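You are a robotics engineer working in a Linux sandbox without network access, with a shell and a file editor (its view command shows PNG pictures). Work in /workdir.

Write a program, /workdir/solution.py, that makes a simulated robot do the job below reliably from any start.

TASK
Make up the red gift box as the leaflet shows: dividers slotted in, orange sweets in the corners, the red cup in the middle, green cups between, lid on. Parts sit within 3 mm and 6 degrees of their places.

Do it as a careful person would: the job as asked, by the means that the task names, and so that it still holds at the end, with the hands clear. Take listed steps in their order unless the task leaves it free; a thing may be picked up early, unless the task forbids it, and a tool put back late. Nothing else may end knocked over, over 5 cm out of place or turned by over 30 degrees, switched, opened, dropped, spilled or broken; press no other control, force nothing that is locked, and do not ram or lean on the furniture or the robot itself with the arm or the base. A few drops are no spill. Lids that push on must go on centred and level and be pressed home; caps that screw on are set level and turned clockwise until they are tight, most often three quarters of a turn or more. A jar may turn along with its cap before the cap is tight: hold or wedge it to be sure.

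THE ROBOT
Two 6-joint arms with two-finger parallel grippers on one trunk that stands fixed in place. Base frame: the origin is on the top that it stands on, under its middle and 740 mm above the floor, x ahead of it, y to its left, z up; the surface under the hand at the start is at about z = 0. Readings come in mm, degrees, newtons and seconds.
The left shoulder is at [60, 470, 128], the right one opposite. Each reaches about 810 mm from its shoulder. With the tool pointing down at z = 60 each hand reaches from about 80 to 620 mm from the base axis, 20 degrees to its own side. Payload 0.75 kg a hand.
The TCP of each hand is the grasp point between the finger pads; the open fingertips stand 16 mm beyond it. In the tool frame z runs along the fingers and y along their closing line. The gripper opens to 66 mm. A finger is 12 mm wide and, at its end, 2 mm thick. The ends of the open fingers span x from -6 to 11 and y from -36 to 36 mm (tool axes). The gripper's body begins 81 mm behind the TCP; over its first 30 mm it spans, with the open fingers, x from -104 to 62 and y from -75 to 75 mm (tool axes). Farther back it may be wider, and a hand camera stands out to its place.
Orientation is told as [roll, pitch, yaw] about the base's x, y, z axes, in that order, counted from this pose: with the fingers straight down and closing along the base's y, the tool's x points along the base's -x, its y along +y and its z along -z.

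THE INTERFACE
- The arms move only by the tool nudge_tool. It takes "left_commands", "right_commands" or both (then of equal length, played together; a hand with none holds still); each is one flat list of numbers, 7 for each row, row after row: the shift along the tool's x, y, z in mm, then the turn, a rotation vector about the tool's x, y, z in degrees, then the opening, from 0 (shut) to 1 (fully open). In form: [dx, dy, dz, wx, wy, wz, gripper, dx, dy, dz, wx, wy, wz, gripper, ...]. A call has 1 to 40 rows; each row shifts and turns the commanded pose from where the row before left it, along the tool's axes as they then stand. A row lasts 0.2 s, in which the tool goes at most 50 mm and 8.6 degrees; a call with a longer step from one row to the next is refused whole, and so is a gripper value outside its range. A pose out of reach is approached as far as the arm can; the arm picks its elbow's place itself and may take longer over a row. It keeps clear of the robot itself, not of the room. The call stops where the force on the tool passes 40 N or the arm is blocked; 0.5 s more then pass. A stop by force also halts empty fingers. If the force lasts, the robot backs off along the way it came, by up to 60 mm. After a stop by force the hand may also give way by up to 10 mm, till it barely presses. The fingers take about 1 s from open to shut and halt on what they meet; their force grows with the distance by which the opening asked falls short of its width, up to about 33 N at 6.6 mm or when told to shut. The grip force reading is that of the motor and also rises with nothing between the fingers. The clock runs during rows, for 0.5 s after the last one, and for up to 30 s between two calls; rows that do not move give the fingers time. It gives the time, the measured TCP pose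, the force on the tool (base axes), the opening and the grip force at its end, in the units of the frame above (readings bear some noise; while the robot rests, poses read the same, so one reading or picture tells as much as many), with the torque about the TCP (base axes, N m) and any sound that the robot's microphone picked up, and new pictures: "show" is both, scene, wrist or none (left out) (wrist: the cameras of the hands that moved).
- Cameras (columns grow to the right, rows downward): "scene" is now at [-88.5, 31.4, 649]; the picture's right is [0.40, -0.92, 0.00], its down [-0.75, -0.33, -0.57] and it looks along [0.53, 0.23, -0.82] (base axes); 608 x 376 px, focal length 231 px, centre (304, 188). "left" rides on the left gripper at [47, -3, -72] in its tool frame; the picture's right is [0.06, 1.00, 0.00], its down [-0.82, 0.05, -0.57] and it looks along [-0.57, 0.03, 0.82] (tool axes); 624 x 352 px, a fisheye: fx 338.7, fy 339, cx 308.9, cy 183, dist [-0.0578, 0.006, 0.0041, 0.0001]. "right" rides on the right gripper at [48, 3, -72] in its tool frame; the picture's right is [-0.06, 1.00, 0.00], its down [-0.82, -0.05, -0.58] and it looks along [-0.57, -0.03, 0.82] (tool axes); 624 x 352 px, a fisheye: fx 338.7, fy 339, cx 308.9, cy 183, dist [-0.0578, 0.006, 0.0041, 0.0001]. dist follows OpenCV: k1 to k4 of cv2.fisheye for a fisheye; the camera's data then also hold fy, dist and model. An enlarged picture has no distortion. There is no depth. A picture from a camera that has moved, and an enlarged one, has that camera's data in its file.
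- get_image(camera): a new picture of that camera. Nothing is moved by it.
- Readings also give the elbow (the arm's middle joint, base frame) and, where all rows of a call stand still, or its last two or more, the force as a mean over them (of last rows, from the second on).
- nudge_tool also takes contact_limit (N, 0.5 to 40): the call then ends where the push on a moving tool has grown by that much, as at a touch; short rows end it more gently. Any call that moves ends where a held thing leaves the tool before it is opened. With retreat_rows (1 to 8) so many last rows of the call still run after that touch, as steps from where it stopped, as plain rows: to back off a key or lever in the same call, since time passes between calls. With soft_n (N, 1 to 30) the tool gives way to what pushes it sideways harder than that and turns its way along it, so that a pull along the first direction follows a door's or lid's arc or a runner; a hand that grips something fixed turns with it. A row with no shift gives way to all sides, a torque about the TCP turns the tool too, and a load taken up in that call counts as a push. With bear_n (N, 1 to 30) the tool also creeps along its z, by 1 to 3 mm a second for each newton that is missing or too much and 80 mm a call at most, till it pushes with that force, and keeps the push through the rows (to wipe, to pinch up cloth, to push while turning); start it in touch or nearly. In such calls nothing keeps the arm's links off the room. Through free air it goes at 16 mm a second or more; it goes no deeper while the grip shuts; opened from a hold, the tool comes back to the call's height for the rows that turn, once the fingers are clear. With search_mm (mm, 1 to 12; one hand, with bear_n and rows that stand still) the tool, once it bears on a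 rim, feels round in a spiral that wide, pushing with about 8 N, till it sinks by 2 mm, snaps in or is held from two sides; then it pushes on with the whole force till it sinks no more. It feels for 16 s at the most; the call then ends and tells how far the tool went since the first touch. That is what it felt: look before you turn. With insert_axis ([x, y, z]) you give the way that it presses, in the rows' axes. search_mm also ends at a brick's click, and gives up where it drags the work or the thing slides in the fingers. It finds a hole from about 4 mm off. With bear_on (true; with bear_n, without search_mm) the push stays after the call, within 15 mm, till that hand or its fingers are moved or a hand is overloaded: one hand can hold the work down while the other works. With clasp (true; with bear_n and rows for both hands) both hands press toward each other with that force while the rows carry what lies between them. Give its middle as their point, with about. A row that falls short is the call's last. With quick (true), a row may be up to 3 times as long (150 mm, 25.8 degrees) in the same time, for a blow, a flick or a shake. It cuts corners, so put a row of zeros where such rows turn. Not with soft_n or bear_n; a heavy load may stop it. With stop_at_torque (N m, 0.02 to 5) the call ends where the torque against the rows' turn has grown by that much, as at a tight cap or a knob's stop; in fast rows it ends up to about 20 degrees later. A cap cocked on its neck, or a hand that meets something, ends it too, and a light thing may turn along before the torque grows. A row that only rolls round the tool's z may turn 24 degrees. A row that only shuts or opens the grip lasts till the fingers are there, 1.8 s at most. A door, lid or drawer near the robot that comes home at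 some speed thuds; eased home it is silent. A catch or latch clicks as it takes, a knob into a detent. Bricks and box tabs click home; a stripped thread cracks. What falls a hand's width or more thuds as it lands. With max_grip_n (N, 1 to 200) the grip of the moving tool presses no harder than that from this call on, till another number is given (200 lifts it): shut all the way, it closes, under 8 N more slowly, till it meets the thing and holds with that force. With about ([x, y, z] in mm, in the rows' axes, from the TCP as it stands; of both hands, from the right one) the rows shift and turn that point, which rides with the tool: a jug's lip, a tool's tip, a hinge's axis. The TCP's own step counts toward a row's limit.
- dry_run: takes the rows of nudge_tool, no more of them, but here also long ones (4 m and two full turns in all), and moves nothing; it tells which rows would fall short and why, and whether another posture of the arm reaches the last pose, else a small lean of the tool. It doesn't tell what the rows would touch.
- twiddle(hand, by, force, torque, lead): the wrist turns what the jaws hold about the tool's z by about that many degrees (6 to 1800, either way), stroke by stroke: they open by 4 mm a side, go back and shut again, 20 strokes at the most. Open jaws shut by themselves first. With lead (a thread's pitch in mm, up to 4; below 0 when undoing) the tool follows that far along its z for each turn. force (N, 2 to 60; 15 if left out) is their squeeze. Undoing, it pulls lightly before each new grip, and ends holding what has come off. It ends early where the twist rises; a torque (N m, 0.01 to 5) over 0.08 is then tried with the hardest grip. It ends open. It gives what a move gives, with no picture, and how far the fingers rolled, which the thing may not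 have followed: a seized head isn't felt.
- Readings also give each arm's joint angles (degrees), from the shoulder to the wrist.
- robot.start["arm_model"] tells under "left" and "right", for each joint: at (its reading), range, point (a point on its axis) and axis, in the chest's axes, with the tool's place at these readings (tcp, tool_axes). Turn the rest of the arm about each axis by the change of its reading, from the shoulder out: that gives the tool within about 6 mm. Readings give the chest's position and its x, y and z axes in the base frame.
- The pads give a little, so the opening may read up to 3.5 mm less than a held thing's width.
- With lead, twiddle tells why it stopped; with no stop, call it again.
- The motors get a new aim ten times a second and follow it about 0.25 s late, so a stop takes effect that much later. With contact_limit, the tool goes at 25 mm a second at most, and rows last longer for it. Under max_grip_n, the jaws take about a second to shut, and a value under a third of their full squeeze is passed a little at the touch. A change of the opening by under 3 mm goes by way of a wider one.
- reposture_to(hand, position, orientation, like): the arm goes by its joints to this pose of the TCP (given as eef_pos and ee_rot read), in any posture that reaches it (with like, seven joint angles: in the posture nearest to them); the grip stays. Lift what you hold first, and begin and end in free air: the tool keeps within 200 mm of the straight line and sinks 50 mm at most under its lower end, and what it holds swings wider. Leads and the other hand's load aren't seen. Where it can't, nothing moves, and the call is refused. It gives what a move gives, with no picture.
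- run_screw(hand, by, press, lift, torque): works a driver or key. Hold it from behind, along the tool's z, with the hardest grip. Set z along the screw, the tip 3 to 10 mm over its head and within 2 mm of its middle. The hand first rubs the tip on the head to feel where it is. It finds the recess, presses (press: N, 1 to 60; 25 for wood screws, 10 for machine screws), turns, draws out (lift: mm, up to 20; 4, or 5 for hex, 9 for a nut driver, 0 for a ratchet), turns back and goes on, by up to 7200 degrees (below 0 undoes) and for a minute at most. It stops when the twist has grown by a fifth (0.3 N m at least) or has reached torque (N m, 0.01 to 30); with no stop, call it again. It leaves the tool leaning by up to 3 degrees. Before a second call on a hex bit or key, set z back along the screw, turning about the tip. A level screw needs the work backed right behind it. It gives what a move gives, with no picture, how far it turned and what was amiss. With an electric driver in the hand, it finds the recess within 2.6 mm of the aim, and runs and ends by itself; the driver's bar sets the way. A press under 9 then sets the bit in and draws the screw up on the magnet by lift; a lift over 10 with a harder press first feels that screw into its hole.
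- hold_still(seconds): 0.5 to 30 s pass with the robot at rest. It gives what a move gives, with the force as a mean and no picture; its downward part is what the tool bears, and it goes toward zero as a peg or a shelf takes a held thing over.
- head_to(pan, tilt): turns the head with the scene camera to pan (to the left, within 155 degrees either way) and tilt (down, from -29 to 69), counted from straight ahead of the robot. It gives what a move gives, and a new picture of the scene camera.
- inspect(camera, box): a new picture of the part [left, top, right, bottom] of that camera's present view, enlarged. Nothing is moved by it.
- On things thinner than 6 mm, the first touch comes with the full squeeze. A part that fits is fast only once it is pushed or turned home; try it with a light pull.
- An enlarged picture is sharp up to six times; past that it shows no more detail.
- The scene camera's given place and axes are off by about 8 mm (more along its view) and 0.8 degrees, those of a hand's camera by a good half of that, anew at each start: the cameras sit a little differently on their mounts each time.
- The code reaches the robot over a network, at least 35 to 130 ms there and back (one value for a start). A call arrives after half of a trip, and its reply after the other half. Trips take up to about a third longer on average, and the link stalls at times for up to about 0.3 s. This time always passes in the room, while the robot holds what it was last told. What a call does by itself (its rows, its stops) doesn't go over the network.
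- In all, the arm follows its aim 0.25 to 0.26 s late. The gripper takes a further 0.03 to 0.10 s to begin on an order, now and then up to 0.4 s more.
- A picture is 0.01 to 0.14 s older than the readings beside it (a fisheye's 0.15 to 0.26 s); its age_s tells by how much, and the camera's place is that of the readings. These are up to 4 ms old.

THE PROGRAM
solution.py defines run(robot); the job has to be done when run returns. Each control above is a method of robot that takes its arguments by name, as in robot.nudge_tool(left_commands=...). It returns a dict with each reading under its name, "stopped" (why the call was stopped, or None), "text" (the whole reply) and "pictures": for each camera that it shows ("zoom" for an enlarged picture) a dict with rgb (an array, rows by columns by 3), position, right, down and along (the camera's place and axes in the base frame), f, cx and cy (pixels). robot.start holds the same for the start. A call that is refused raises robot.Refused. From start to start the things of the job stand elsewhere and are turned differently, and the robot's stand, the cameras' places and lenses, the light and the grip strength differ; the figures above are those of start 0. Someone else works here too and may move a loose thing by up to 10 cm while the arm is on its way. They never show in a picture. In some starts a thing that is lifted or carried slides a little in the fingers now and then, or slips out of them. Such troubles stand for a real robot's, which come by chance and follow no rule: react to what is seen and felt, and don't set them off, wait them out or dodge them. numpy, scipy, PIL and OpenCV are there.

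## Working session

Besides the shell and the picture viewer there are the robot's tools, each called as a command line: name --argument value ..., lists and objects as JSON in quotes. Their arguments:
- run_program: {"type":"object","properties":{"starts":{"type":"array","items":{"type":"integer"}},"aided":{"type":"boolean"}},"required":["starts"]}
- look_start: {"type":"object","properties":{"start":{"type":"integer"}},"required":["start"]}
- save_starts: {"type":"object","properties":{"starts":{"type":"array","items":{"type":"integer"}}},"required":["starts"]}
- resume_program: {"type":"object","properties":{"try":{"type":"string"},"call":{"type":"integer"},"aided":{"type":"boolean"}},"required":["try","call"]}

Start 0 reads:
time_s: 0.0
left_eef_pos: [336.6, 247.2, 256.0]
left_ee_rot: [0.5, 0.6, -0.2]
left_contact_force: [-0.1, 0.3, -0.3]
left_torque: [-0.03, 0.01, -0.03]
left_finger_gap: 66.1
left_grip_force: 0.0
left_joint angles: [38.8, 0.0, 0.0, 84.7, 0.1, 96.2, 38.6]
left_elbow: [107.0, 435.1, 428.5]
right_eef_pos: [278.9, -73.2, 266.5]
right_ee_rot: [-0.8, 0.5, 0.3]
right_contact_force: [-0.5, -0.2, 0.6]
right_torque: [-0.02, 0.01, -0.01]
right_finger_gap: 65.7
right_grip_force: 0.0
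right_joint angles: [61.1, 22.0, 0.0, 52.0, 0.1, 106.9, 60.8]
right_elbow: [141.0, -321.2, 382.0]
chest position: [0.0, 0.0, 128.0]
chest axes: [[1.0, 0.0004, 0.0], [-0.0004, 1.0, 0.0], [0.0, 0.0, 1.0]]
head pan, tilt: [23.7, 55.0]
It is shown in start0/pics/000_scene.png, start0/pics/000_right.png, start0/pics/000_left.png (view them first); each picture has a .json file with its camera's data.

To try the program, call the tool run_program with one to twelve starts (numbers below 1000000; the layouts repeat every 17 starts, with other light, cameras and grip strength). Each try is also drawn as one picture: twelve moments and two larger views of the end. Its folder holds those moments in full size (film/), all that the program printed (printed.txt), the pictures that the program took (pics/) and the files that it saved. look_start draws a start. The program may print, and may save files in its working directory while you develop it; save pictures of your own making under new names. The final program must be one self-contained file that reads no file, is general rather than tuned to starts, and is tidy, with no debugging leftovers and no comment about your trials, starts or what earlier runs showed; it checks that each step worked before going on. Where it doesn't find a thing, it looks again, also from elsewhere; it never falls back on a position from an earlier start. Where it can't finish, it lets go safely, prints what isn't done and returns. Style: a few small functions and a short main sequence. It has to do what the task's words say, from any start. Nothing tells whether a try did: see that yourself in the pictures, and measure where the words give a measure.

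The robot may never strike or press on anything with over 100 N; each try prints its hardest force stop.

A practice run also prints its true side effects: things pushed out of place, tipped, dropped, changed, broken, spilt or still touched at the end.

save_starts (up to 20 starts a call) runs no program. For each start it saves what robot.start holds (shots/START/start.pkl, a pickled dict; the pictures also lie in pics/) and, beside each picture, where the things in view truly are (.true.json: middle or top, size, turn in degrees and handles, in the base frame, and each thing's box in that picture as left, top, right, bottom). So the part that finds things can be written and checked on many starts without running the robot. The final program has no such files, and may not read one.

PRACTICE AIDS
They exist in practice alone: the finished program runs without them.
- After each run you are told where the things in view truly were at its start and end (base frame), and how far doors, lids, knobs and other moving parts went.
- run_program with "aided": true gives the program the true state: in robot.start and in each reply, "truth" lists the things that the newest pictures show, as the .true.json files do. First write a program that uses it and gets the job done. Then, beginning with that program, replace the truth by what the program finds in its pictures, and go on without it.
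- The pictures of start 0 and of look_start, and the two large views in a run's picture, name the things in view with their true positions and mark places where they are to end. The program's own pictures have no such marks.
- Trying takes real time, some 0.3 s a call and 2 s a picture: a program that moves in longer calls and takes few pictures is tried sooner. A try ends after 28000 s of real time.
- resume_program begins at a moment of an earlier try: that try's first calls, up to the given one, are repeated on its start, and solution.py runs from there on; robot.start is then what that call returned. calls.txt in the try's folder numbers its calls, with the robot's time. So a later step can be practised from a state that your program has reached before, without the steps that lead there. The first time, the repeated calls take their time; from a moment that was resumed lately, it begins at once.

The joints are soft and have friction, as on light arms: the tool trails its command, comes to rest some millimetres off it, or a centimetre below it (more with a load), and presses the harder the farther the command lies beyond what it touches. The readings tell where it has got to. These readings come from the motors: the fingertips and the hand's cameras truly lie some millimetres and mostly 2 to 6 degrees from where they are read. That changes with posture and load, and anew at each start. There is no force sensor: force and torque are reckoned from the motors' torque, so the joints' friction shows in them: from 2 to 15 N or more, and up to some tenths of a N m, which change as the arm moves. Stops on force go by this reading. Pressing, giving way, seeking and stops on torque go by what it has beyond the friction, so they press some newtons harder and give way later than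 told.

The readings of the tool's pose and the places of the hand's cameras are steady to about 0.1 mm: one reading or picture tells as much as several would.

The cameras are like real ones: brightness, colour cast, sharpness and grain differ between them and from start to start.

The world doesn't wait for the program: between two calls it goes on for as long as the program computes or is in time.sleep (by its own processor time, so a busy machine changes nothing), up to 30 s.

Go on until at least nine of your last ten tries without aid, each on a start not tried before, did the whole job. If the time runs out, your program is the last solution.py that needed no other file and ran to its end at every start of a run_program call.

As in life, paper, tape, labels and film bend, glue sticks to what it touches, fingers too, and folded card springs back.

```bash
cd /workdir; ls -laR . | head -50; cat start0/pics/*.json; nproc; free -g; python3 -c "import cv2, numpy, scipy; print(cv2.__version__, numpy.__version__, scipy.__version__)"
```

```text
.:
total 16
drwxr-xr-x  4 agent agent 4096 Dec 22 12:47 .
drwxr-xr-x 22 root  root  4096 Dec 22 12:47 ..
drwxr-xr-x  2 agent agent 4096 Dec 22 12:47 pics
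drwxr-xr-x  3 agent agent 4096 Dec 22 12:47 start0

./pics:
total 8
drwxr-xr-x 2 agent agent 4096 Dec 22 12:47 .
drwxr-xr-x 4 agent agent 4096 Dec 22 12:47 ..

./start0:
total 12
drwxr-xr-x 3 agent agent 4096 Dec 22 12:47 .
drwxr-xr-x 4 agent agent 4096 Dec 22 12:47 ..
drwxr-xr-x 2 agent agent 4096 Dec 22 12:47 pics

./start0/pics:
total 1008
drwxr-xr-x 2 agent agent   4096 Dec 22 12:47 .
drwxr-xr-x 3 agent agent   4096 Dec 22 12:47 ..
-rw-r--r-- 1 agent agent    270 Jan  1  1970 000_left.json
-rw-r--r-- 1 agent agent 319329 Jan  1  1970 000_left.png
-rw-r--r-- 1 agent agent    272 Jan  1  1970 000_right.json
-rw-r--r-- 1 agent agent 304741 Jan  1  1970 000_right.png
-rw-r--r-- 1 agent agent    194 Jan  1  1970 000_scene.json
-rw-r--r-- 1 agent agent 384487 Jan  1  1970 000_scene.png
{"position": [289.5, 243.6, 328.4], "right": [-0.0572, 0.9983, 0.0096], "down": [0.8235, 0.0417, 0.5658], "along": [0.5645, 0.0402, -0.8245], "f": 338.7, "cx": 308.9, "cy": 183.0, "fy": 339.0, "dist": [-0.0578, 0.006, 0.0041, 0.0001], "model": "fisheye", "age_s": 0.217}{"position": [231.8, -69.7, 339.0], "right": [0.0548, 0.9984, -0.0135], "down": [0.8218, -0.0374, 0.5685], "along": [0.5672, -0.0423, -0.8226], "f": 338.7, "cx": 308.9, "cy": 183.0, "fy": 339.0, "dist": [-0.0578, 0.006, 0.0041, 0.0001], "model": "fisheye", "age_s": 0.206}{"position": [-88.5, 31.4, 649.0], "right": [0.4021, -0.9156, 0.0], "down": [-0.7501, -0.3294, -0.5735], "along": [0.5251, 0.2306, -0.8192], "f": 230.9, "cx": 304.0, "cy": 188.0, "age_s": 0.017}2
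               total        used        free      shared  buff/cache   available
Mem:               3           0           3           0           0           3
Swap:              0           0           0
4.12.0 2.3.5 1.16.1
```

View /workdir/start0/pics/000_scene.png

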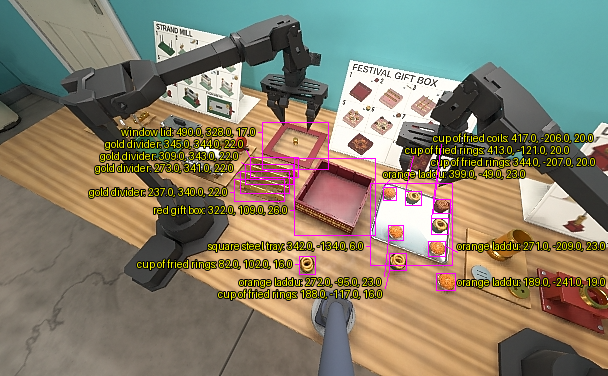

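View /workdir/start0/pics/000_right.png

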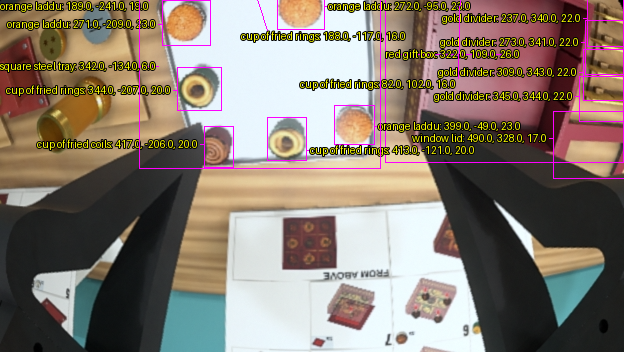

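View /workdir/start0/pics/000_left.png

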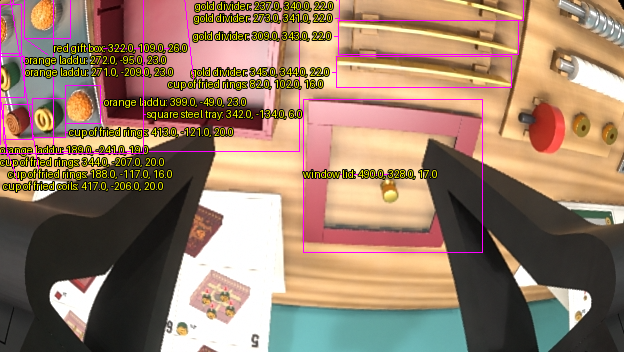

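save_starts --starts '[0,1,2,3,4,5,6,7,8,9,10,11,12,13,14,15,16]'

```text
shots/0: start.pkl, pics/000_scene.true.json, pics/000_right.true.json, pics/000_left.true.json
shots/1: start.pkl, pics/000_scene.true.json, pics/000_right.true.json, pics/000_left.true.json
shots/2: start.pkl, pics/000_scene.true.json, pics/000_right.true.json, pics/000_left.true.json
shots/3: start.pkl, pics/000_scene.true.json, pics/000_right.true.json, pics/000_left.true.json
shots/4: start.pkl, pics/000_scene.true.json, pics/000_right.true.json, pics/000_left.true.json
shots/5: start.pkl, pics/000_scene.true.json, pics/000_right.true.json, pics/000_left.true.json
shots/6: start.pkl, pics/000_scene.true.json, pics/000_right.true.json, pics/000_left.true.json
shots/7: start.pkl, pics/000_scene.true.json, pics/000_right.true.json, pics/000_left.true.json
shots/8: start.pkl, pics/000_scene.true.json, pics/000_right.true.json, pics/000_left.true.json
shots/9: start.pkl, 
shots/10: start.pkl, pics/000_scene.true.json, pics/000_right.true.json, pics/000_left.true.json
shots/11: start.pkl, pics/000_scene.true.json, pics/000_right.true.json, pics/000_left.true.json
shots/12: start.pkl, 
shots/13: start.pkl, 
shots/14: start.pkl, pics/000_scene.true.json, pics/000_right.true.json, pics/000_left.true.json
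shots/15: start.pkl, pics/000_scene.true.json, pics/000_right.true.json, pics/000_left.true.json
shots/16: start.pkl, pics/000_scene.true.json, pics/000_right.true.json, pics/000_left.true.json
```

look_start --start 1

```text
time_s: 0.0
left_eef_pos: [350.4, 41.7, 220.4]
left_ee_rot: [0.8, 0.5, -0.3]
left_contact_force: [0.3, -0.2, 0.1]
left_torque: [0.03, 0.02, 0.01]
left_finger_gap: 65.6
left_grip_force: 0.1
left_joint angles: [55.9, 39.8, 0.0, 30.8, 0.0, 110.4, 55.5]
left_elbow: [194.0, 271.4, 320.6]
right_eef_pos: [287.7, -205.0, 296.6]
right_ee_rot: [-0.7, 0.5, 0.2]
right_contact_force: [0.0, -0.5, 0.4]
right_torque: [0.02, 0.01, 0.03]
right_finger_gap: 66.0
right_grip_force: 0.1
right_joint angles: [49.3, 0.1, 0.0, 76.6, -0.1, 104.1, 49.1]
right_elbow: [99.4, -422.6, 430.1]
chest position: [-0.0, -0.2, 128.0]
chest axes: [[1.0, 0.0, 0.0], [0.0, 1.0, 0.0], [0.0, 0.0, 1.0]]
head pan, tilt: [6.4, 55.3]
pictures: runs/002_start1/pics/000_scene.png, runs/002_start1/pics/000_right.png, runs/002_start1/pics/000_left.png
```

```bash
cd /workdir; cat shots/0/pics/000_scene.true.json; echo; python3 -c "
import pickle
d=pickle.load(open('shots/0/start.pkl','rb'))
for k,v in d.items():
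    if k=='pictures':
        for c,p in v.items():
            print(c,{a:(b.shape if a=='rgb' else b) for a,b in p.items()})
    else: print(k,repr(v))
d=pickle.load(open('shots/9/start.pkl','rb'))
print(d['text']); print(d.keys(), d['pictures'].keys())
"; ls -R shots/9 shots/12
```

```text
{"time_s": 0.0, "things": [{"name": "red gift box", "centre": [322.0, 109.0, 26.0], "size": [192.0, 192.0, 52.0], "yaw": -93.0, "tilt": 0, "foot_top_z": [0.0, 52.0], "box": [294, 158, 375, 235]}, {"name": "gold divider", "centre": [237.0, 340.0, 22.0], "size": [180.0, 3.0, 28.0], "yaw": -88.0, "tilt": 0, "foot_top_z": [8.0, 36.0], "box": [234, 179, 284, 201]}, {"name": "gold divider", "centre": [273.0, 341.0, 22.0], "size": [180.0, 3.0, 28.0], "yaw": -88.0, "tilt": 0, "foot_top_z": [8.0, 36.0], "box": [240, 171, 289, 193]}, {"name": "gold divider", "centre": [309.0, 343.0, 22.0], "size": [180.0, 3.0, 28.0], "yaw": -88.0, "tilt": 180, "foot_top_z": [8.0, 36.0], "box": [245, 164, 293, 184]}, {"name": "gold divider", "centre": [345.0, 344.0, 22.0], "size": [180.0, 3.0, 28.0], "yaw": -88.0, "tilt": 180, "foot_top_z": [8.0, 36.0], "box": [250, 157, 298, 177]}, {"name": "orange laddu", "centre": [272.0, -95.0, 23.0], "size": [42.0, 41.0, 38.0], "yaw": -43.0, "tilt": 0, "foot_top_z": [4.0, 42.0], "box": [388, 225, 403, 240]}, {"name": "orange laddu", "centre": [189.0, -241.0, 19.0], "size": [42.0, 41.0, 38.0], "yaw": 164.0, "tilt": 0, "foot_top_z": [0.0, 38.0], "box": [436, 273, 455, 290]}, {"name": "orange laddu", "centre": [271.0, -209.0, 23.0], "size": [42.0, 41.0, 38.0], "yaw": -175.0, "tilt": 0, "foot_top_z": [4.0, 42.0], "box": [428, 241, 445, 256]}, {"name": "orange laddu", "centre": [399.0, -49.0, 23.0], "size": [42.0, 41.0, 38.0], "yaw": -144.0, "tilt": 0, "foot_top_z": [4.0, 42.0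], "box": [383, 187, 396, 200]}, {"name": "cup of fried rings", "centre": [82.0, 102.0, 16.0], "size": [42.0, 41.0, 32.0], "yaw": -165.0, "tilt": 0, "foot_top_z": [0.0, 33.0], "box": [299, 256, 315, 274]}, {"name": "cup of fried rings", "centre": [344.0, -207.0, 20.0], "size": [42.0, 41.0, 32.0], "yaw": -34.0, "tilt": 0, "foot_top_z": [4.0, 37.0], "box": [431, 218, 448, 234]}, {"name": "cup of fried rings", "centre": [413.0, -121.0, 20.0], "size": [42.0, 41.0, 32.0], "yaw": 33.0, "tilt": 0, "foot_top_z": [4.0, 37.0], "box": [405, 191, 421, 205]}, {"name": "cup of fried rings", "centre": [188.0, -117.0, 16.0], "size": [42.0, 41.0, 32.0], "yaw": 165.0, "tilt": 0, "foot_top_z": [0.0, 33.0], "box": [389, 253, 406, 270]}, {"name": "cup of fried coils", "centre": [417.0, -206.0, 20.0], "size": [42.0, 41.0, 32.0], "yaw": 107.0, "tilt": 0, "foot_top_z": [4.0, 36.0], "box": [433, 199, 450, 213]}, {"name": "window lid", "centre": [490.0, 328.0, 17.0], "size": [192.0, 192.0, 33.0], "yaw": -89.0, "tilt": 0, "foot_top_z": [0.0, 33.0], "box": [262, 122, 328, 169]}, {"name": "square steel tray", "centre": [342.0, -134.0, 6.0], "size": [215.0, 215.0, 12.0], "yaw": -89.0, "tilt": 0, "foot_top_z": [0.0, 12.0], "box": [370, 183, 452, 265]}]}
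stopped None
text 'time_s: 0.0\nleft_eef_pos: [336.6, 247.2, 256.0]\nleft_ee_rot: [0.5, 0.6, -0.2]\nleft_contact_force: [-0.1, 0.3, -0.3]\nleft_torque: [-0.03, 0.01, -0.03]\nleft_finger_gap: 66.1\nleft_grip_force: 0.0\nleft_joint angles: [38.8, 0.0, 0.0, 84.7, 0.1, 96.2, 38.6]\nleft_elbow: [107.0, 435.1, 428.5]\nright_eef_pos: [278.9, -73.2, 266.5]\nright_ee_rot: [-0.8, 0.5, 0.3]\nright_contact_force: [-0.5, -0.2, 0.6]\nright_torque: [-0.02, 0.01, -0.01]\nright_finger_gap: 65.7\nright_grip_force: 0.0\nright_joint angles: [61.1, 22.0, 0.0, 52.0, 0.1, 106.9, 60.8]\nright_elbow: [141.0, -321.2, 382.0]\nchest position: [0.0, 0.0, 128.0]\nchest axes: [[1.0, 0.0004, 0.0], [-0.0004, 1.0, 0.0], [0.0, 0.0, 1.0]]\nhead pan, tilt: [23.7, 55.0]'
time_s 0.0
left_eef_pos [336.6, 247.2, 256.0]
left_ee_rot [0.5, 0.6, -0.2]
left_contact_force [-0.1, 0.3, -0.3]
left_torque [-0.03, 0.01, -0.03]
left_finger_gap 66.1
left_grip_force 0.0
left_joint angles [38.8, 0.0, 0.0, 84.7, 0.1, 96.2, 38.6]
left_elbow [107.0, 435.1, 428.5]
right_eef_pos [278.9, -73.2, 266.5]
right_ee_rot [-0.8, 0.5, 0.3]
right_contact_force [-0.5, -0.2, 0.6]
right_torque [-0.02, 0.01, -0.01]
right_finger_gap 65.7
right_grip_force 0.0
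right_joint angles [61.1, 22.0, 0.0, 52.0, 0.1, 106.9, 60.8]
right_elbow [141.0, -321.2, 382.0]
chest position [0.0, 0.0, 128.0]
chest axes [[1.0, 0.0004, 0.0], [-0.0004, 1.0, 0.0], [0.0, 0.0, 1.0]]
head pan, tilt [23.7, 55.0]
scene {'position': array([-88.5,  31.4, 649. ]), 'right': array([ 0.4021, -0.9156,  0.    ]), 'down': array([-0.7501, -0.3294, -0.5735]), 'along': array([ 0.5251,  0.2306, -0.8192]), 'f': 230.9, 'cx': 304.0, 'cy': 188.0, 'age_s': 0.017, 'rgb': (376, 608, 3)}
right {'position': array([231.8, -69.7, 339. ]), 'right': array([ 0.0548,  0.9984, -0.0135]), 'down': array([ 0.8218, -0.0374,  0.5685]), 'along': array([ 0.5672, -0.0423, -0.8226]), 'f': 338.7, 'cx': 308.9, 'cy': 183.0, 'fy': 339.0, 'dist': array([-0.0578,  0.006 ,  0.0041,  0.0001]), 'model': 'fisheye', 'age_s': 0.206, 'rgb': (352, 624, 3)}
left {'position': array([289.5, 243.6, 328.4]), 'right': array([-0.0572,  0.9983,  0.0096]), 'down': array([0.8235, 0.0417, 0.5658]), 'along': array([ 0.5645,  0.0402, -0.8245]), 'f': 338.7, 'cx': 308.9, 'cy': 183.0, 'fy': 339.0, 'dist': array([-0.0578,  0.006 ,  0.0041,  0.0001]), 'model': 'fisheye', 'age_s': 0.217, 'rgb': (352, 624, 3)}
arm_model {'left': {'at': [38.84, -0.01, 0.0, 84.69, 0.05, 96.17, 38.6], 'range': [[-175.0, 175.0], [-104.0, 70.0], [0.0, 0.0], [2.0, 178.0], [-175.0, 175.0], [-105.0, 126.0], [-175.0, 175.0]], 'point': [[60.0, 470.0, -48.0], [60.0, 470.0, 0.0], [60.0, 470.0, 0.0], [106.3, 432.7, 300.0], [261.5, 307.8, 318.6], [339.0, 245.4, 327.9], [337.7, 246.3, 223.1]], 'axis': [[0.0, 0.0, -1.0], [0.6271, 0.7789, 0.0], [0.0, 0.0, 0.0], [0.6271, 0.7789, 0.0], [-0.7755, 0.6244, -0.0927], [0.6272, 0.7789, -0.0009], [0.0121, -0.0086, 0.9999]], 'slides': [False, False, False, False, False, False, False], 'tcp': [336.7, 247.1, 128.1], 'tool_axes':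 [[-0.9999, 0.0034, 0.0113], [0.0035, 1.0, 0.0086], [-0.0113, 0.0086, -0.9999]]}, 'right': {'at': [61.09, 22.02, 0.0, 52.03, 0.08, 106.86, 60.83], 'range': [[-175.0, 175.0], [-104.0, 70.0], [0.0, 0.0], [2.0, 178.0], [-175.0, 175.0], [-105.0, 126.0], [-175.0, 175.0]], 'point': [[60.0, -470.0, -48.0], [60.0, -470.0, 0.0], [60.0, -470.0, 0.0], [141.1, -323.2, 255.8], [234.0, -154.9, 310.8], [280.5, -70.7, 338.3], [279.6, -72.1, 233.5]], 'axis': [[0.0, 0.0, 1.0], [-0.8754, 0.4835, 0.0], [0.0, 0.0, 0.0], [-0.8754, 0.4835, 0.0], [0.4648, 0.8417, 0.2748], [-0.8756, 0.4831, 0.0014], [-0.0089, -0.0133, -0.9999]], 'slides': [False, False, False, False, False, False, False], 'tcp': [278.8, -73.4, 138.5], 'tool_axes': [[-1.0, -0.004, 0.0082], [-0.0041, 0.9999, -0.0133], [-0.0081, -0.0133, -0.9999]]}}
time_s: 0.0
left_eef_pos: [396.7, 469.5, 287.6]
left_ee_rot: [0.1, 0.7, 0.0]
left_contact_force: [0.7, 0.4, -0.3]
left_torque: [0.0, -0.03, 0.0]
left_finger_gap: 65.9
left_grip_force: 0.0
left_joint angles: [0.2, -2.8, 0.0, 81.9, -0.1, 101.7, 0.1]
left_elbow: [106.4, 469.5, 427.4]
right_eef_pos: [379.0, -440.9, 293.1]
right_ee_rot: [-0.2, 0.8, 0.1]
right_contact_force: [-0.6, -0.4, 0.1]
right_torque: [0.03, 0.01, 0.03]
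right_finger_gap: 66.1
right_grip_force: 0.0
right_joint angles: [5.2, -5.8, 0.0, 84.2, -0.1, 102.4, 5.1]
right_elbow: [89.1, -468.6, 432.7]
chest position: [-0.1, 0.0, 127.8]
chest axes: [[1.0, 0.0004, 0.0], [-0.0004, 1.0, 0.0], [0.0, 0.0, 1.0]]
head pan, tilt: [5.3, 62.5]
dict_keys(['stopped', 'text', 'time_s', 'left_eef_pos', 'left_ee_rot', 'left_contact_force', 'left_torque', 'left_finger_gap', 'left_grip_force', 'left_joint angles', 'left_elbow', 'right_eef_pos', 'right_ee_rot', 'right_contact_force', 'right_torque', 'right_finger_gap', 'right_grip_force', 'right_joint angles', 'right_elbow', 'chest position', 'chest axes', 'head pan, tilt', 'pictures', 'arm_model']) dict_keys(['scene', 'right', 'left'])
shots/12:
pics
start.pkl

shots/12/pics:
000_left.json
000_left.png
000_right.json
000_right.png
000_scene.json
000_scene.png

shots/9:
pics
start.pkl

shots/9/pics:
000_left.json
000_left.png
000_right.json
000_right.png
000_scene.json
000_scene.png
```

View /workdir/runs/002_start1/pics/000_scene.png

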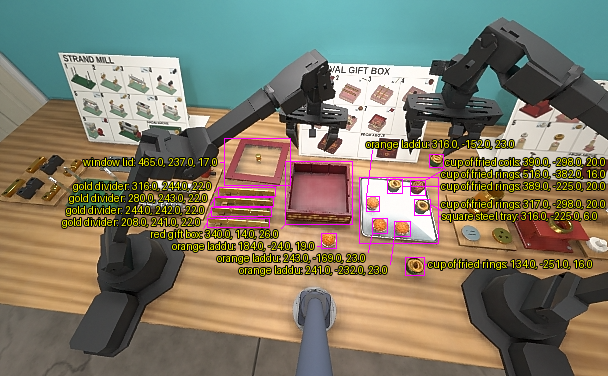

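```bash
cd /workdir; mkdir -p dev; cat > dev/mont.py <<'E'
import pickle, numpy as np, cv2, json
from PIL import Image
ims=[]
for s in range(17):
    d=pickle.load(open(f'shots/{s}/start.pkl','rb'))
    im=d['pictures']['scene']['rgb'].copy()
    cv2.putText(im,str(s),(10,360),0,1,(255,255,0),2)
    ims.append(im)
    p=d['pictures']['scene']
    print(s,p['position'],p['f'],d['head pan, tilt'],d['left_eef_pos'],d['right_eef_pos'],d['chest position'], d['arm_model']['left']['point'][1], d['pictures']['left']['f'])
ims.append(ims[0]*0)
for k in range(3):
    g=ims[k*6:k*6+6]
    Image.fromarray(np.vstack([np.hstack(g[i:i+2]) for i in (0,2,4)])).save(f'dev/m{k}.png')
for s in range(17):
    try: t=json.load(open(f'shots/{s}/pics/000_scene.true.json'))['things']
    except: continue
    print(s, ' | '.join(f"{x['name'].split()[-1][:4]} {x['centre'][0]:.0f},{x['centre'][1]:.0f}"+(f" y{x['yaw']:.0f}" if x['size'][0]>100 else '')+(' T' if x['tilt'] else '') for x in t))
E
python3 dev/mont.py
```

```text
0 [-88.5  31.4 649. ] 230.9 [23.7, 55.0] [336.6, 247.2, 256.0] [278.9, -73.2, 266.5] [0.0, 0.0, 128.0] [60.0, 470.0, 0.0] 338.7
1 [-82.7   8.6 648.6] 237.6 [6.4, 55.3] [350.4, 41.7, 220.4] [287.7, -205.0, 296.6] [-0.0, -0.2, 128.0] [60.0, 470.0, 0.0] 338.7
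2 [-79.9   5.1 651.5] 231.7 [3.6, 53.2] [335.1, 108.6, 260.1] [323.9, -140.1, 262.3] [-0.0, 0.1, 127.9] [60.0, 470.0, 0.0] 338.7
3 [-85.9   1.6 644.7] 309.4 [1.2, 58.3] [351.6, 31.0, 220.6] [375.1, -279.6, 223.3] [-0.1, -0.0, 128.0] [60.0, 470.0, 0.0] 338.7
4 [-89.2  13.2 642.7] 297.2 [10.6, 59.8] [345.6, 70.2, 220.9] [332.7, -251.8, 222.9] [-0.1, -0.0, 128.0] [60.0, 470.0, 0.0] 338.7
5 [-82.6   4.1 648.4] 263.9 [3.1, 55.5] [288.4, -3.3, 220.3] [366.5, -399.4, 312.2] [-0.1, -0.1, 128.0] [60.0, 470.0, 0.0] 338.7
6 [-84.2   7.  646.9] 257.6 [5.2, 56.6] [343.0, 80.7, 221.1] [303.4, -180.4, 290.3] [0.2, -0.1, 128.0] [60.0, 470.0, 0.0] 338.7
7 [-94.7   6.4 636.9] 234.8 [5.6, 64.6] [341.0, 88.5, 241.1] [319.6, -149.5, 221.7] [0.2, -0.0, 128.2] [60.0, 470.0, 0.0] 338.7
8 [-92.9   9.1 638.7] 255.8 [7.7, 63.1] [331.1, 121.0, 221.3] [316.1, -156.8, 221.9] [-0.0, -0.1, 128.0] [60.0, 470.0, 0.0] 338.7
9 [-91.7   6.3 639.4] 303.5 [5.3, 62.5] [396.7, 469.5, 287.6] [379.0, -440.9, 293.1] [-0.1, 0.0, 127.8] [60.0, 470.0, 0.0] 338.7
10 [-91.3   1.4 639.5] 287.7 [1.2, 62.4] [339.4, 93.6, 221.1] [337.6, -246.4, 277.7] [-0.0, -0.1, 128.1] [60.0, 470.0, 0.0] 338.7
11 [-92.1   5.9 639.1] 306.5 [5.0, 62.8] [320.3, 147.9, 221.9] [395.1, -470.9, 217.0] [-0.1, 0.0, 128.0] [60.0, 470.0, 0.0] 338.7
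12 [-84.1   6.5 646.9] 232.7 [4.9, 56.6] [350.6, 41.1, 221.4] [295.6, -193.6, 305.6] [0.1, -0.1, 128.0] [60.0, 470.0, 0.0] 338.7
13 [-83.2  13.5 648.8] 267.7 [9.9, 55.1] [287.5, 20.9, 220.7] [338.0, -245.7, 223.1] [-0.1, 0.1, 127.9] [60.0, 470.0, 0.0] 338.7
14 [-83.6 -17.  649.2] 250.9 [-12.5, 54.8] [337.6, 101.7, 262.3] [365.2, -201.4, 221.9] [-0.2, -0.1, 128.0] [60.0, 470.0, 0.0] 338.7
15 [-88.4   1.9 642.2] 309.8 [1.6, 60.3] [330.9, 121.1, 221.5] [302.4, -181.7, 263.6] [0.0, -0.1, 128.0] [60.0, 470.0, 0.0] 338.7
16 [-92.3  -1.6 638.7] 304.1 [-1.3, 63.1] [348.2, 53.6, 220.5] [395.5, -469.5, 217.0] [0.0, -0.0, 128.0] [60.0, 470.0, 0.0] 338.7
0 box 322,109 y-93 | divi 237,340 y-88 | divi 273,341 y-88 | divi 309,343 y-88 T | divi 345,344 y-88 T | ladd 272,-95 | ladd 189,-241 | ladd 271,-209 | ladd 399,-49 | ring 82,102 | ring 344,-207 | ring 413,-121 | ring 188,-117 | coil 417,-206 | lid 490,328 y-89 | tray 342,-134 y-89
1 box 340,14 y-88 | divi 208,241 y-89 | divi 244,242 y-89 | divi 280,243 y-89 T | divi 316,244 y-89 T | ladd 184,-24 | ladd 243,-169 | ladd 241,-232 | ladd 316,-152 | ring 134,-251 | ring 317,-298 | ring 516,-382 | ring 389,-225 | coil 390,-298 | lid 465,237 y-92 | tray 316,-225 y-90
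2 box 305,61 y-94 | divi 275,295 y-96 | divi 311,291 y-96 | divi 347,288 y-96 T | divi 383,284 y-96 T | ladd 129,-140 | ladd 159,-293 | ladd 262,-252 | ladd 427,-111 | ring 99,-45 | ring 466,-378 | ring 407,-275 | ring 327,-231 | coil 404,-197 | lid 539,267 y-90 | tray 341,-185 y-95
3 box 325,-8 y-89 | divi 211,236 y-94 | divi 247,233 y-94 | divi 283,231 y-94 T | divi 319,228 y-94 T | ladd 119,-24 | ladd 285,-201 | ladd 122,-208 | ladd 150,-109 | ring 79,-310 | ring 281,-283 | ring 383,-175 | ring 383,-248 | coil 467,-400 | lid 519,205 y-91 | tray 310,-247 y-91
4 box 305,45 y-90 | divi 132,283 y-109 | divi 166,271 y-109 | divi 200,260 y-109 T | divi 234,248 y-109 T | ladd 240,-114 | ladd 240,-187 | ladd 453,-348 | ladd 140,16 | ring 383,-247 | ring 159,-278 | ring 161,131 | ring 277,-260 | coil 70,-57 | lid 511,288 y-91 | tray 313,-187 y-90
5 box 323,-12 y-90 | divi 168,239 y-100 | divi 204,233 y-100 | divi 239,227 y-100 T | divi 275,220 y-100 T | ladd 94,-67 | ladd 240,-237 | ladd 499,-392 | ladd 111,79 | ring 108,-348 | ring 63,-268 | ring 357,-170 | ring 386,-237 | coil 97,-164 | lid 471,233 y-176 | barr 335,-465
6 box 344,-2 y-87 | divi 213,224 y-85 | divi 249,228 y-85 | divi 285,231 y-85 T | divi 321,234 y-85 T | ladd 92,-49 | ladd 309,-239 | ladd 473,-412 | ladd 45,-256 | ring 76,-133 | ring 313,-310 | ring 278,-151 | ring 386,-237 | coil 386,-310 | lid 465,225 y-93 | rack 267,229 y-85
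7 box 290,61 y-89 | divi 133,285 y-95 | divi 169,282 y-95 | divi 205,279 y-95 T | divi 240,276 y-95 T | ladd 126,18 | ladd 51,-166 | ladd 147,-50 | ladd 437,-6 | ring 238,-194 | ring 359,-114 | ring 460,-322 | ring 153,-144 | coil 386,-260 | lid 472,287 y-91 | tray 313,-187 y-90
8 box 318,67 y-90 | divi 163,261 y-73 | divi 197,272 y-73 | divi 232,282 y-73 T | divi 266,293 y-73 T | ladd 150,102 | ladd 113,-268 | ladd 240,-188 | ladd 102,-1 | ring 249,-124 | ring 376,-185 | ring 461,-77 | ring 77,-191 | coil 490,-357 | lid 470,283 y-93 | tray 313,-187 y-90
10 box 323,-10 y-87 | divi 177,231 y-82 | divi 213,235 y-82 | divi 249,240 y-82 T | divi 285,245 y-82 T | ladd 240,-164 | ladd 133,-74 | ladd 70,-213 | ladd 313,-164 | ring 249,-282 | ring 145,-284 | ring 386,-164 | ring 386,-237 | coil 435,-371 | lid 465,225 y-90 | tray 313,-237 y-90
11 box 274,58 y-91 | divi 140,275 y-92 | divi 176,274 y-92 | divi 212,273 y-92 T | divi 248,272 y-92 T | ladd 352,-190 | ladd 52,80 | ladd 201,-254 | ladd 126,-180 | ring 355,-110 | ring 277,-197 | ring -7,-136 | ring 388,-357 | coil 347,-259 | lid 430,286 y-87 | barr 285,-415
14 box 310,51 y-85 | divi 136,264 y-88 | divi 172,265 y-88 | divi 208,266 y-88 T | divi 244,267 y-88 T | ladd 128,56 | ladd 85,-84 | ladd 88,-262 | ladd 339,-138 | ring 340,-243 | ring 268,-198 | ring 412,-136 | ring 414,-209 | coil 415,-282 | lid 473,285 y-95 | tray 341,-211 y-89
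15 box 327,4 y-83 | divi 191,244 y-98 | divi 227,239 y-98 | divi 262,234 y-98 T | divi 298,229 y-98 T | ladd 278,-166 | ladd 111,-298 | ladd 150,-229 | ladd 376,-166 | ring 84,-147 | ring 284,-285 | ring 469,-405 | ring 172,56 | coil 386,-310 | lid 488,242 y-91 | rack 244,237 y-98
16 box 255,-5 y-90 | divi 67,227 y-104 | divi 101,218 y-104 | divi 136,209 y-104 T | divi 171,200 y-104 T | ladd 400,13 | ladd 67,-307 | ladd 227,-172 | ladd 80,-167 | ring 81,66 | ring 263,-310 | ring 316,-151 | ring 300,-243 | coil 373,-411 | lid 436,217 y-93 | barr 285,-465
```

View /workdir/dev/m1.png

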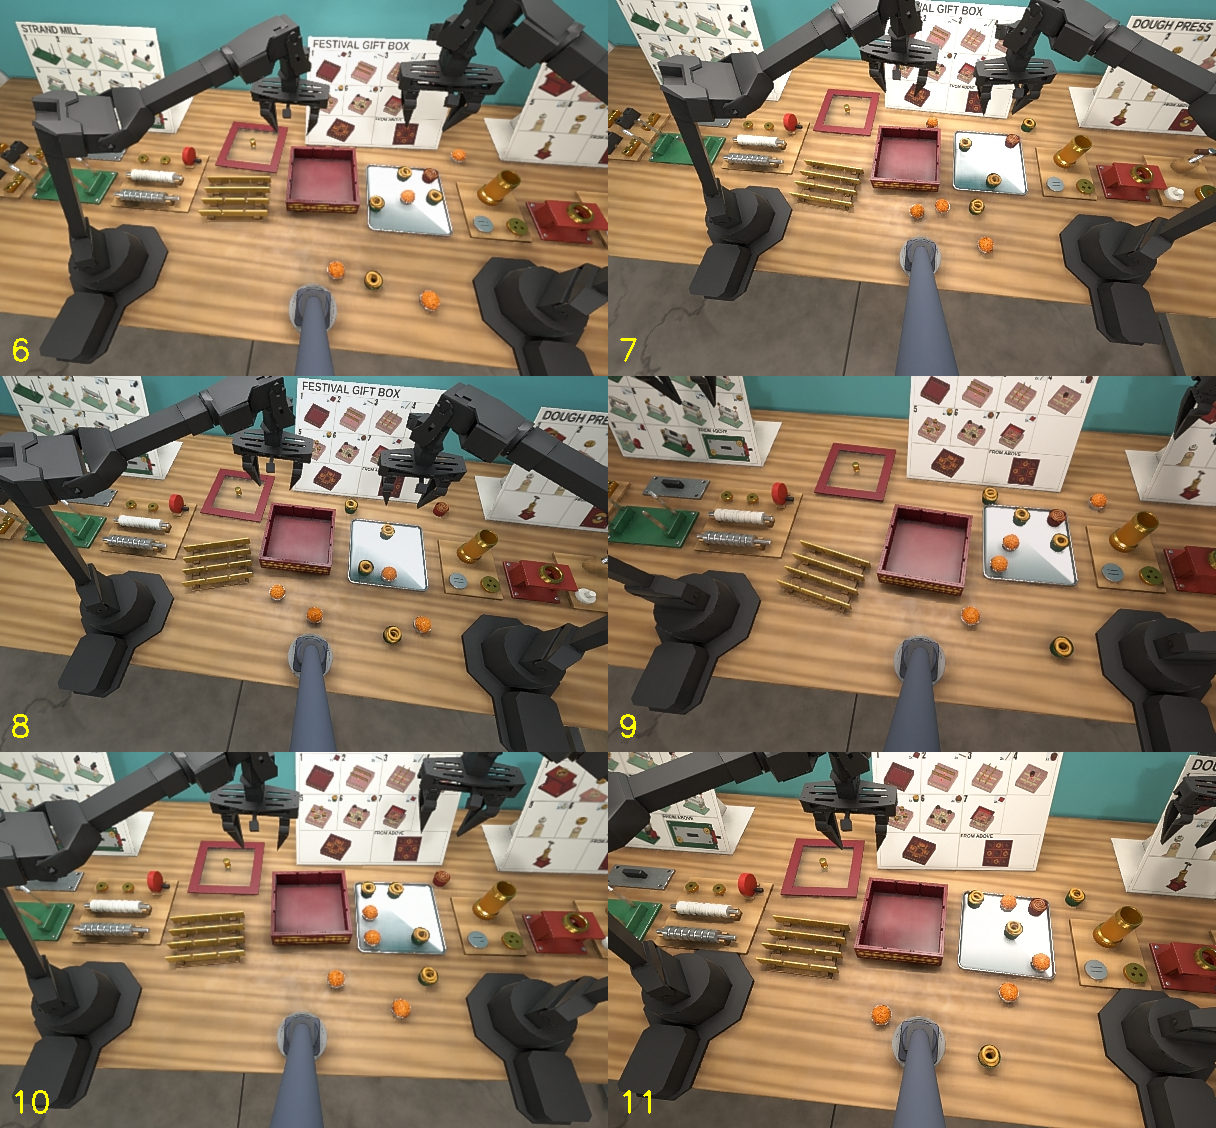

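View /workdir/dev/m2.png

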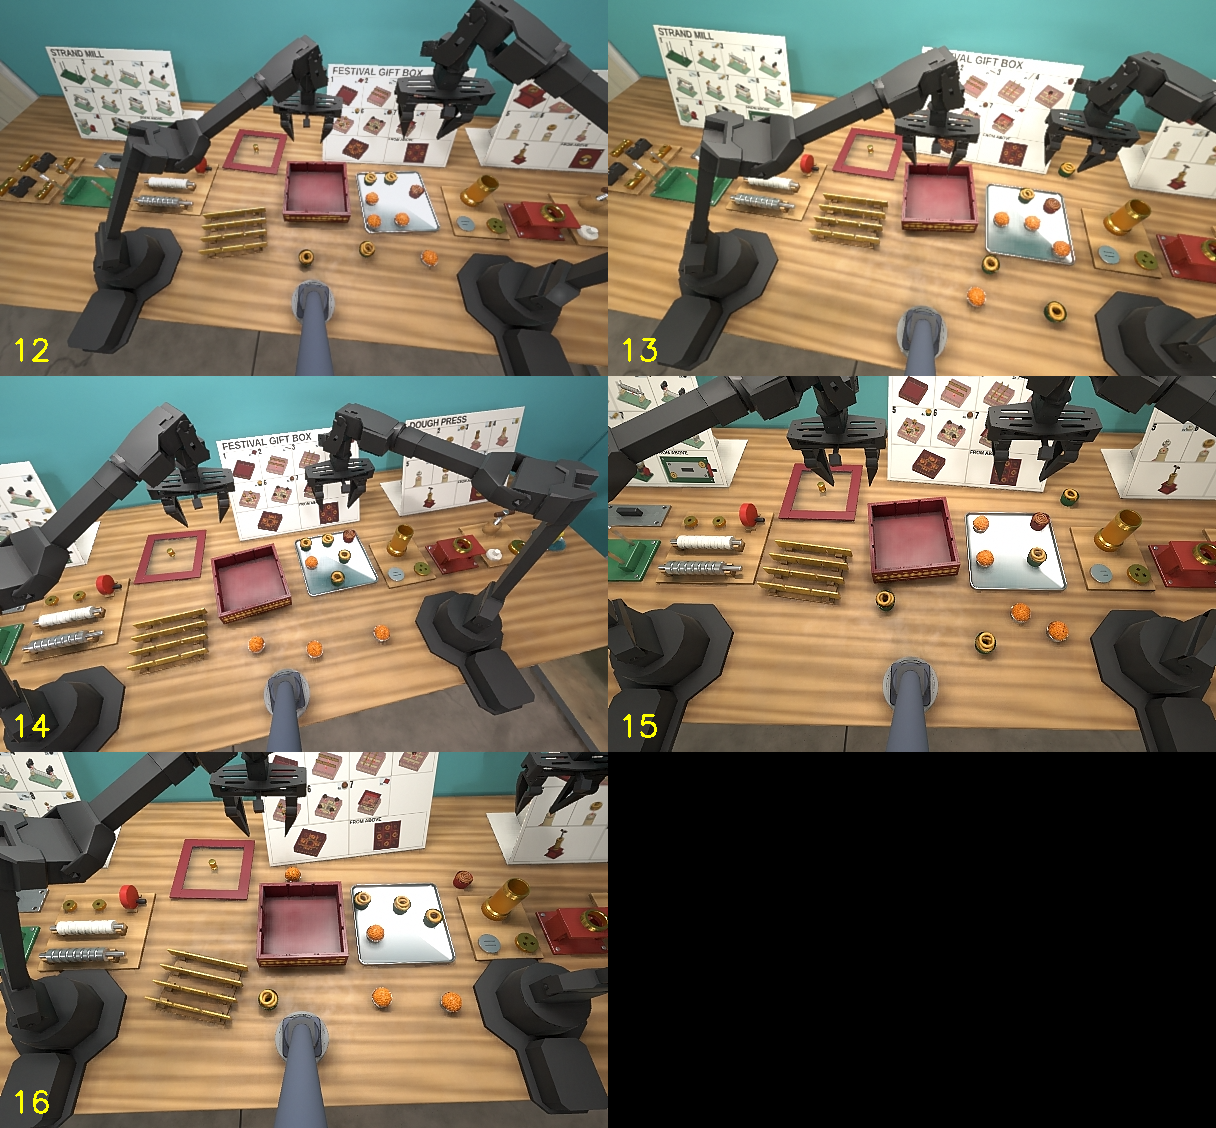

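```bash
cd /workdir; cat > solution.py <<'E'
import numpy as np, pickle
from PIL import Image
def proj(p, X):
    d=np.array(X,float)-p['position']
    z=d@p['along']
    return p['cx']+p['f']*(d@p['right'])/z, p['cy']+p['f']*(d@p['down'])/z
def run(robot):
    print([m for m in dir(robot) if not m.startswith('_')])
    r=robot.reposture_to(hand='left',position=[350,450,300],orientation=[0,0,0]); print(r['text'])
    r=robot.reposture_to(hand='right',position=[350,-450,300],orientation=[0,0,0]); print(r['text'])
    r=robot.head_to(pan=0,tilt=45); print(r['text']); print(r.get('truth'))
    p=r['pictures']['scene']
    for name,X,w in [('leaf',[600,-100,130],110),('box',[274,58,26],55),('rack',[194,273,20],55),('lid',[430,286,10],50),('tray',[300,-190,20],60)]:
        u,v=proj(p,X)
        z=robot.inspect(camera='scene',box=[int(u-w),int(v-w*0.75),int(u+w),int(v+w*0.75)])
        print(z['text'])
        zz=z['pictures']['zoom']
        print({a:(b.shape if a=='rgb' else b) for a,b in zz.items()})
        Image.fromarray(zz['rgb']).save(f'z_{name}.png')
E
```

```text
(no output)
```

run_program --starts '[11]' --aided true

```text
start 11: the program ran to its end; ended at 5 s after 8 calls; force stops 0; side effects: none; picture: runs/003_start11/film.png
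truly, at the start (base frame, mm): red gift box middle [274.0, 58.0, 26.0], turned -91.0 degrees; gold divider middle [140.0, 275.0, 22.0], turned -92.0 degrees; gold divider middle [176.0, 274.0, 22.0], turned -92.0 degrees; gold divider middle [212.0, 273.0, 22.0], turned -92.0 degrees; gold divider middle [248.0, 272.0, 22.0], turned -92.0 degrees; orange laddu middle [352.0, -190.0, 23.0], turned -77.0 degrees; orange laddu middle [52.0, 80.0, 19.0], turned -69.0 degrees; orange laddu middle [201.0, -254.0, 23.0], turned -178.0 degrees; orange laddu middle [126.0, -180.0, 19.0], turned 108.0 degrees; cup of fried rings middle [355.0, -110.0, 20.0], turned 105.0 degrees; cup of fried rings middle [277.0, -197.0, 20.0], turned -156.0 degrees; cup of fried rings middle [-7.0, -136.0, 16.0], turned 173.0 degrees; cup of fried rings middle [388.0, -357.0, 16.0], turned -134.0 degrees; cup of fried coils middle [347.0, -259.0, 20.0], turned 104.0 degrees; window lid middle [430.0, 286.0, 17.0], turned -87.0 degrees; brass barrel middle [285.0, -415.0, 57.0], turned -90.0 degrees
truly, at the end (base frame, mm): red gift box middle [274.0, 58.0, 26.0], turned -91.0 degrees; gold divider middle [140.0, 275.0, 22.0], turned -92.0 degrees; gold divider middle [176.0, 274.0, 22.0], turned -92.0 degrees; gold divider middle [212.0, 273.0, 22.0], turned -92.0 degrees; gold divider middle [248.0, 272.0, 22.0], turned -92.0 degrees; orange laddu middle [352.0, -190.0, 23.0], turned -77.0 degrees; orange laddu middle [201.0, -254.0, 23.0], turned -178.0 degrees; orange laddu middle [126.0, -180.0, 19.0], turned 108.0 degrees; cup of fried rings middle [355.0, -110.0, 20.0], turned 105.0 degrees; cup of fried rings middle [277.0, -197.0, 20.0], turned -156.0 degrees; cup of fried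 rings middle [388.0, -357.0, 16.0], turned -134.0 degrees; cup of fried coils middle [347.0, -259.0, 20.0], turned 104.0 degrees; window lid middle [430.0, 286.0, 17.0], turned -87.0 degrees; brass barrel middle [285.0, -415.0, 57.0], turned -90.0 degrees; red handwheel middle [330.0, 436.0, 38.0], turned 180.0 degrees; thumb nut middle [322.0, 525.0, 18.0], turned 90.0 degrees
ze': [42.0, 41.0, 32.0], 'yaw': -156.0, 'tilt': 0, 'foot_top_z': [4.0, 37.0]}, {'name': 'cup of fried rings', 'centre': [388.0, -357.0, 16.0], 'size': [42.0, 41.0, 32.0], 'yaw': -134.0, 'tilt': 0, 'foot_top_z': [0.0, 33.0]}, {'name': 'cup of fried coils', 'centre': [347.0, -259.0, 20.0], 'size': [42.0, 41.0, 32.0], 'yaw': 104.0, 'tilt': 0, 'foot_top_z': [4.0, 36.0]}, {'name': 'window lid', 'centre': [430.0, 286.0, 17.0], 'size': [192.0, 192.0, 33.0], 'yaw': -87.0, 'tilt': 0, 'foot_top_z': [0.0, 33.0]}, {'name': 'brass barrel', 'centre': [285.0, -415.0, 57.0], 'size': [59.0, 59.0, 94.0], 'yaw': -90.0, 'tilt': 0, 'foot_top_z': [10.0, 104.0]}, {'name': 'red handwheel', 'centre': [330.0, 436.0, 38.0], 'size': [56.0, 56.0, 38.0], 'yaw': 180.0, 'tilt': 90, 'foot_top_z': [9.0, 67.0]}, {'name': 'thumb nut', 'centre': [322.0, 525.0, 18.0], 'size': [28.0, 28.0, 15.0], 'yaw': 90.0, 'tilt': 0, 'foot_top_z': [10.0, 25.0]}]
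2.28 times; it has an f, cx and cy of its own
{'position': array([-7.140e+01, -1.000e-01,  6.635e+02]), 'right': array([-0.0011, -1.    ,  0.    ]), 'down': array([-0.7083,  0.0008, -0.7059]), 'along': array([ 0.7059, -0.0008, -0.7083]), 'f': 698.5, 'cx': 224.2, 'cy': 271.2, 'age_s': 0.028, 'rgb': (376, 608, 3)}
4.59 times; it has an f, cx and cy of its own
{'position': array([-7.140e+01, -1.000e-01,  6.635e+02]), 'right': array([-0.0011, -1.    ,  0.    ]), 'down': array([-0.7083,  0.0008, -0.7059]), 'along': array([ 0.7059, -0.0008, -0.7083]), 'f': 1405.5, 'cx': 423.2, 'cy': -224.7, 'age_s': 0.045, 'rgb': (376, 608, 3)}
4.53 times; it has an f, cx and cy of its own
{'position': array([-7.140e+01, -1.000e-01,  6.635e+02]), 'right': array([-0.0011, -1.    ,  0.    ]), 'down': array([-0.7083,  0.0008, -0.7059]), 'along': array([ 0.7059, -0.0008, -0.7083]), 'f': 1388.6, 'cx': 897.4, 'cy': -385.1, 'age_s': 0.039, 'rgb': (376, 608, 3)}
5.01 times; it has an f, cx and cy of its own
{'position': array([-7.140e+01, -1.000e-01,  6.635e+02]), 'right': array([-0.0011, -1.    ,  0.    ]), 'down': array([-0.7083,  0.0008, -0.7059]), 'along': array([ 0.7059, -0.0008, -0.7083]), 'f': 1536.7, 'cx': 845.4, 'cy': -10.0, 'age_s': 0.033, 'rgb': (376, 608, 3)}
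4.18 times; it has an f, cx and cy of its own
{'position': array([-7.140e+01, -1.000e-01,  6.635e+02]), 'right': array([-0.0011, -1.    ,  0.    ]), 'down': array([-0.7083,  0.0008, -0.7059]), 'along': array([ 0.7059, -0.0008, -0.7083]), 'f': 1280.6, 'cx': -30.2, 'cy': -150.4, 'age_s': 0.05, 'rgb': (376, 608, 3)}
```

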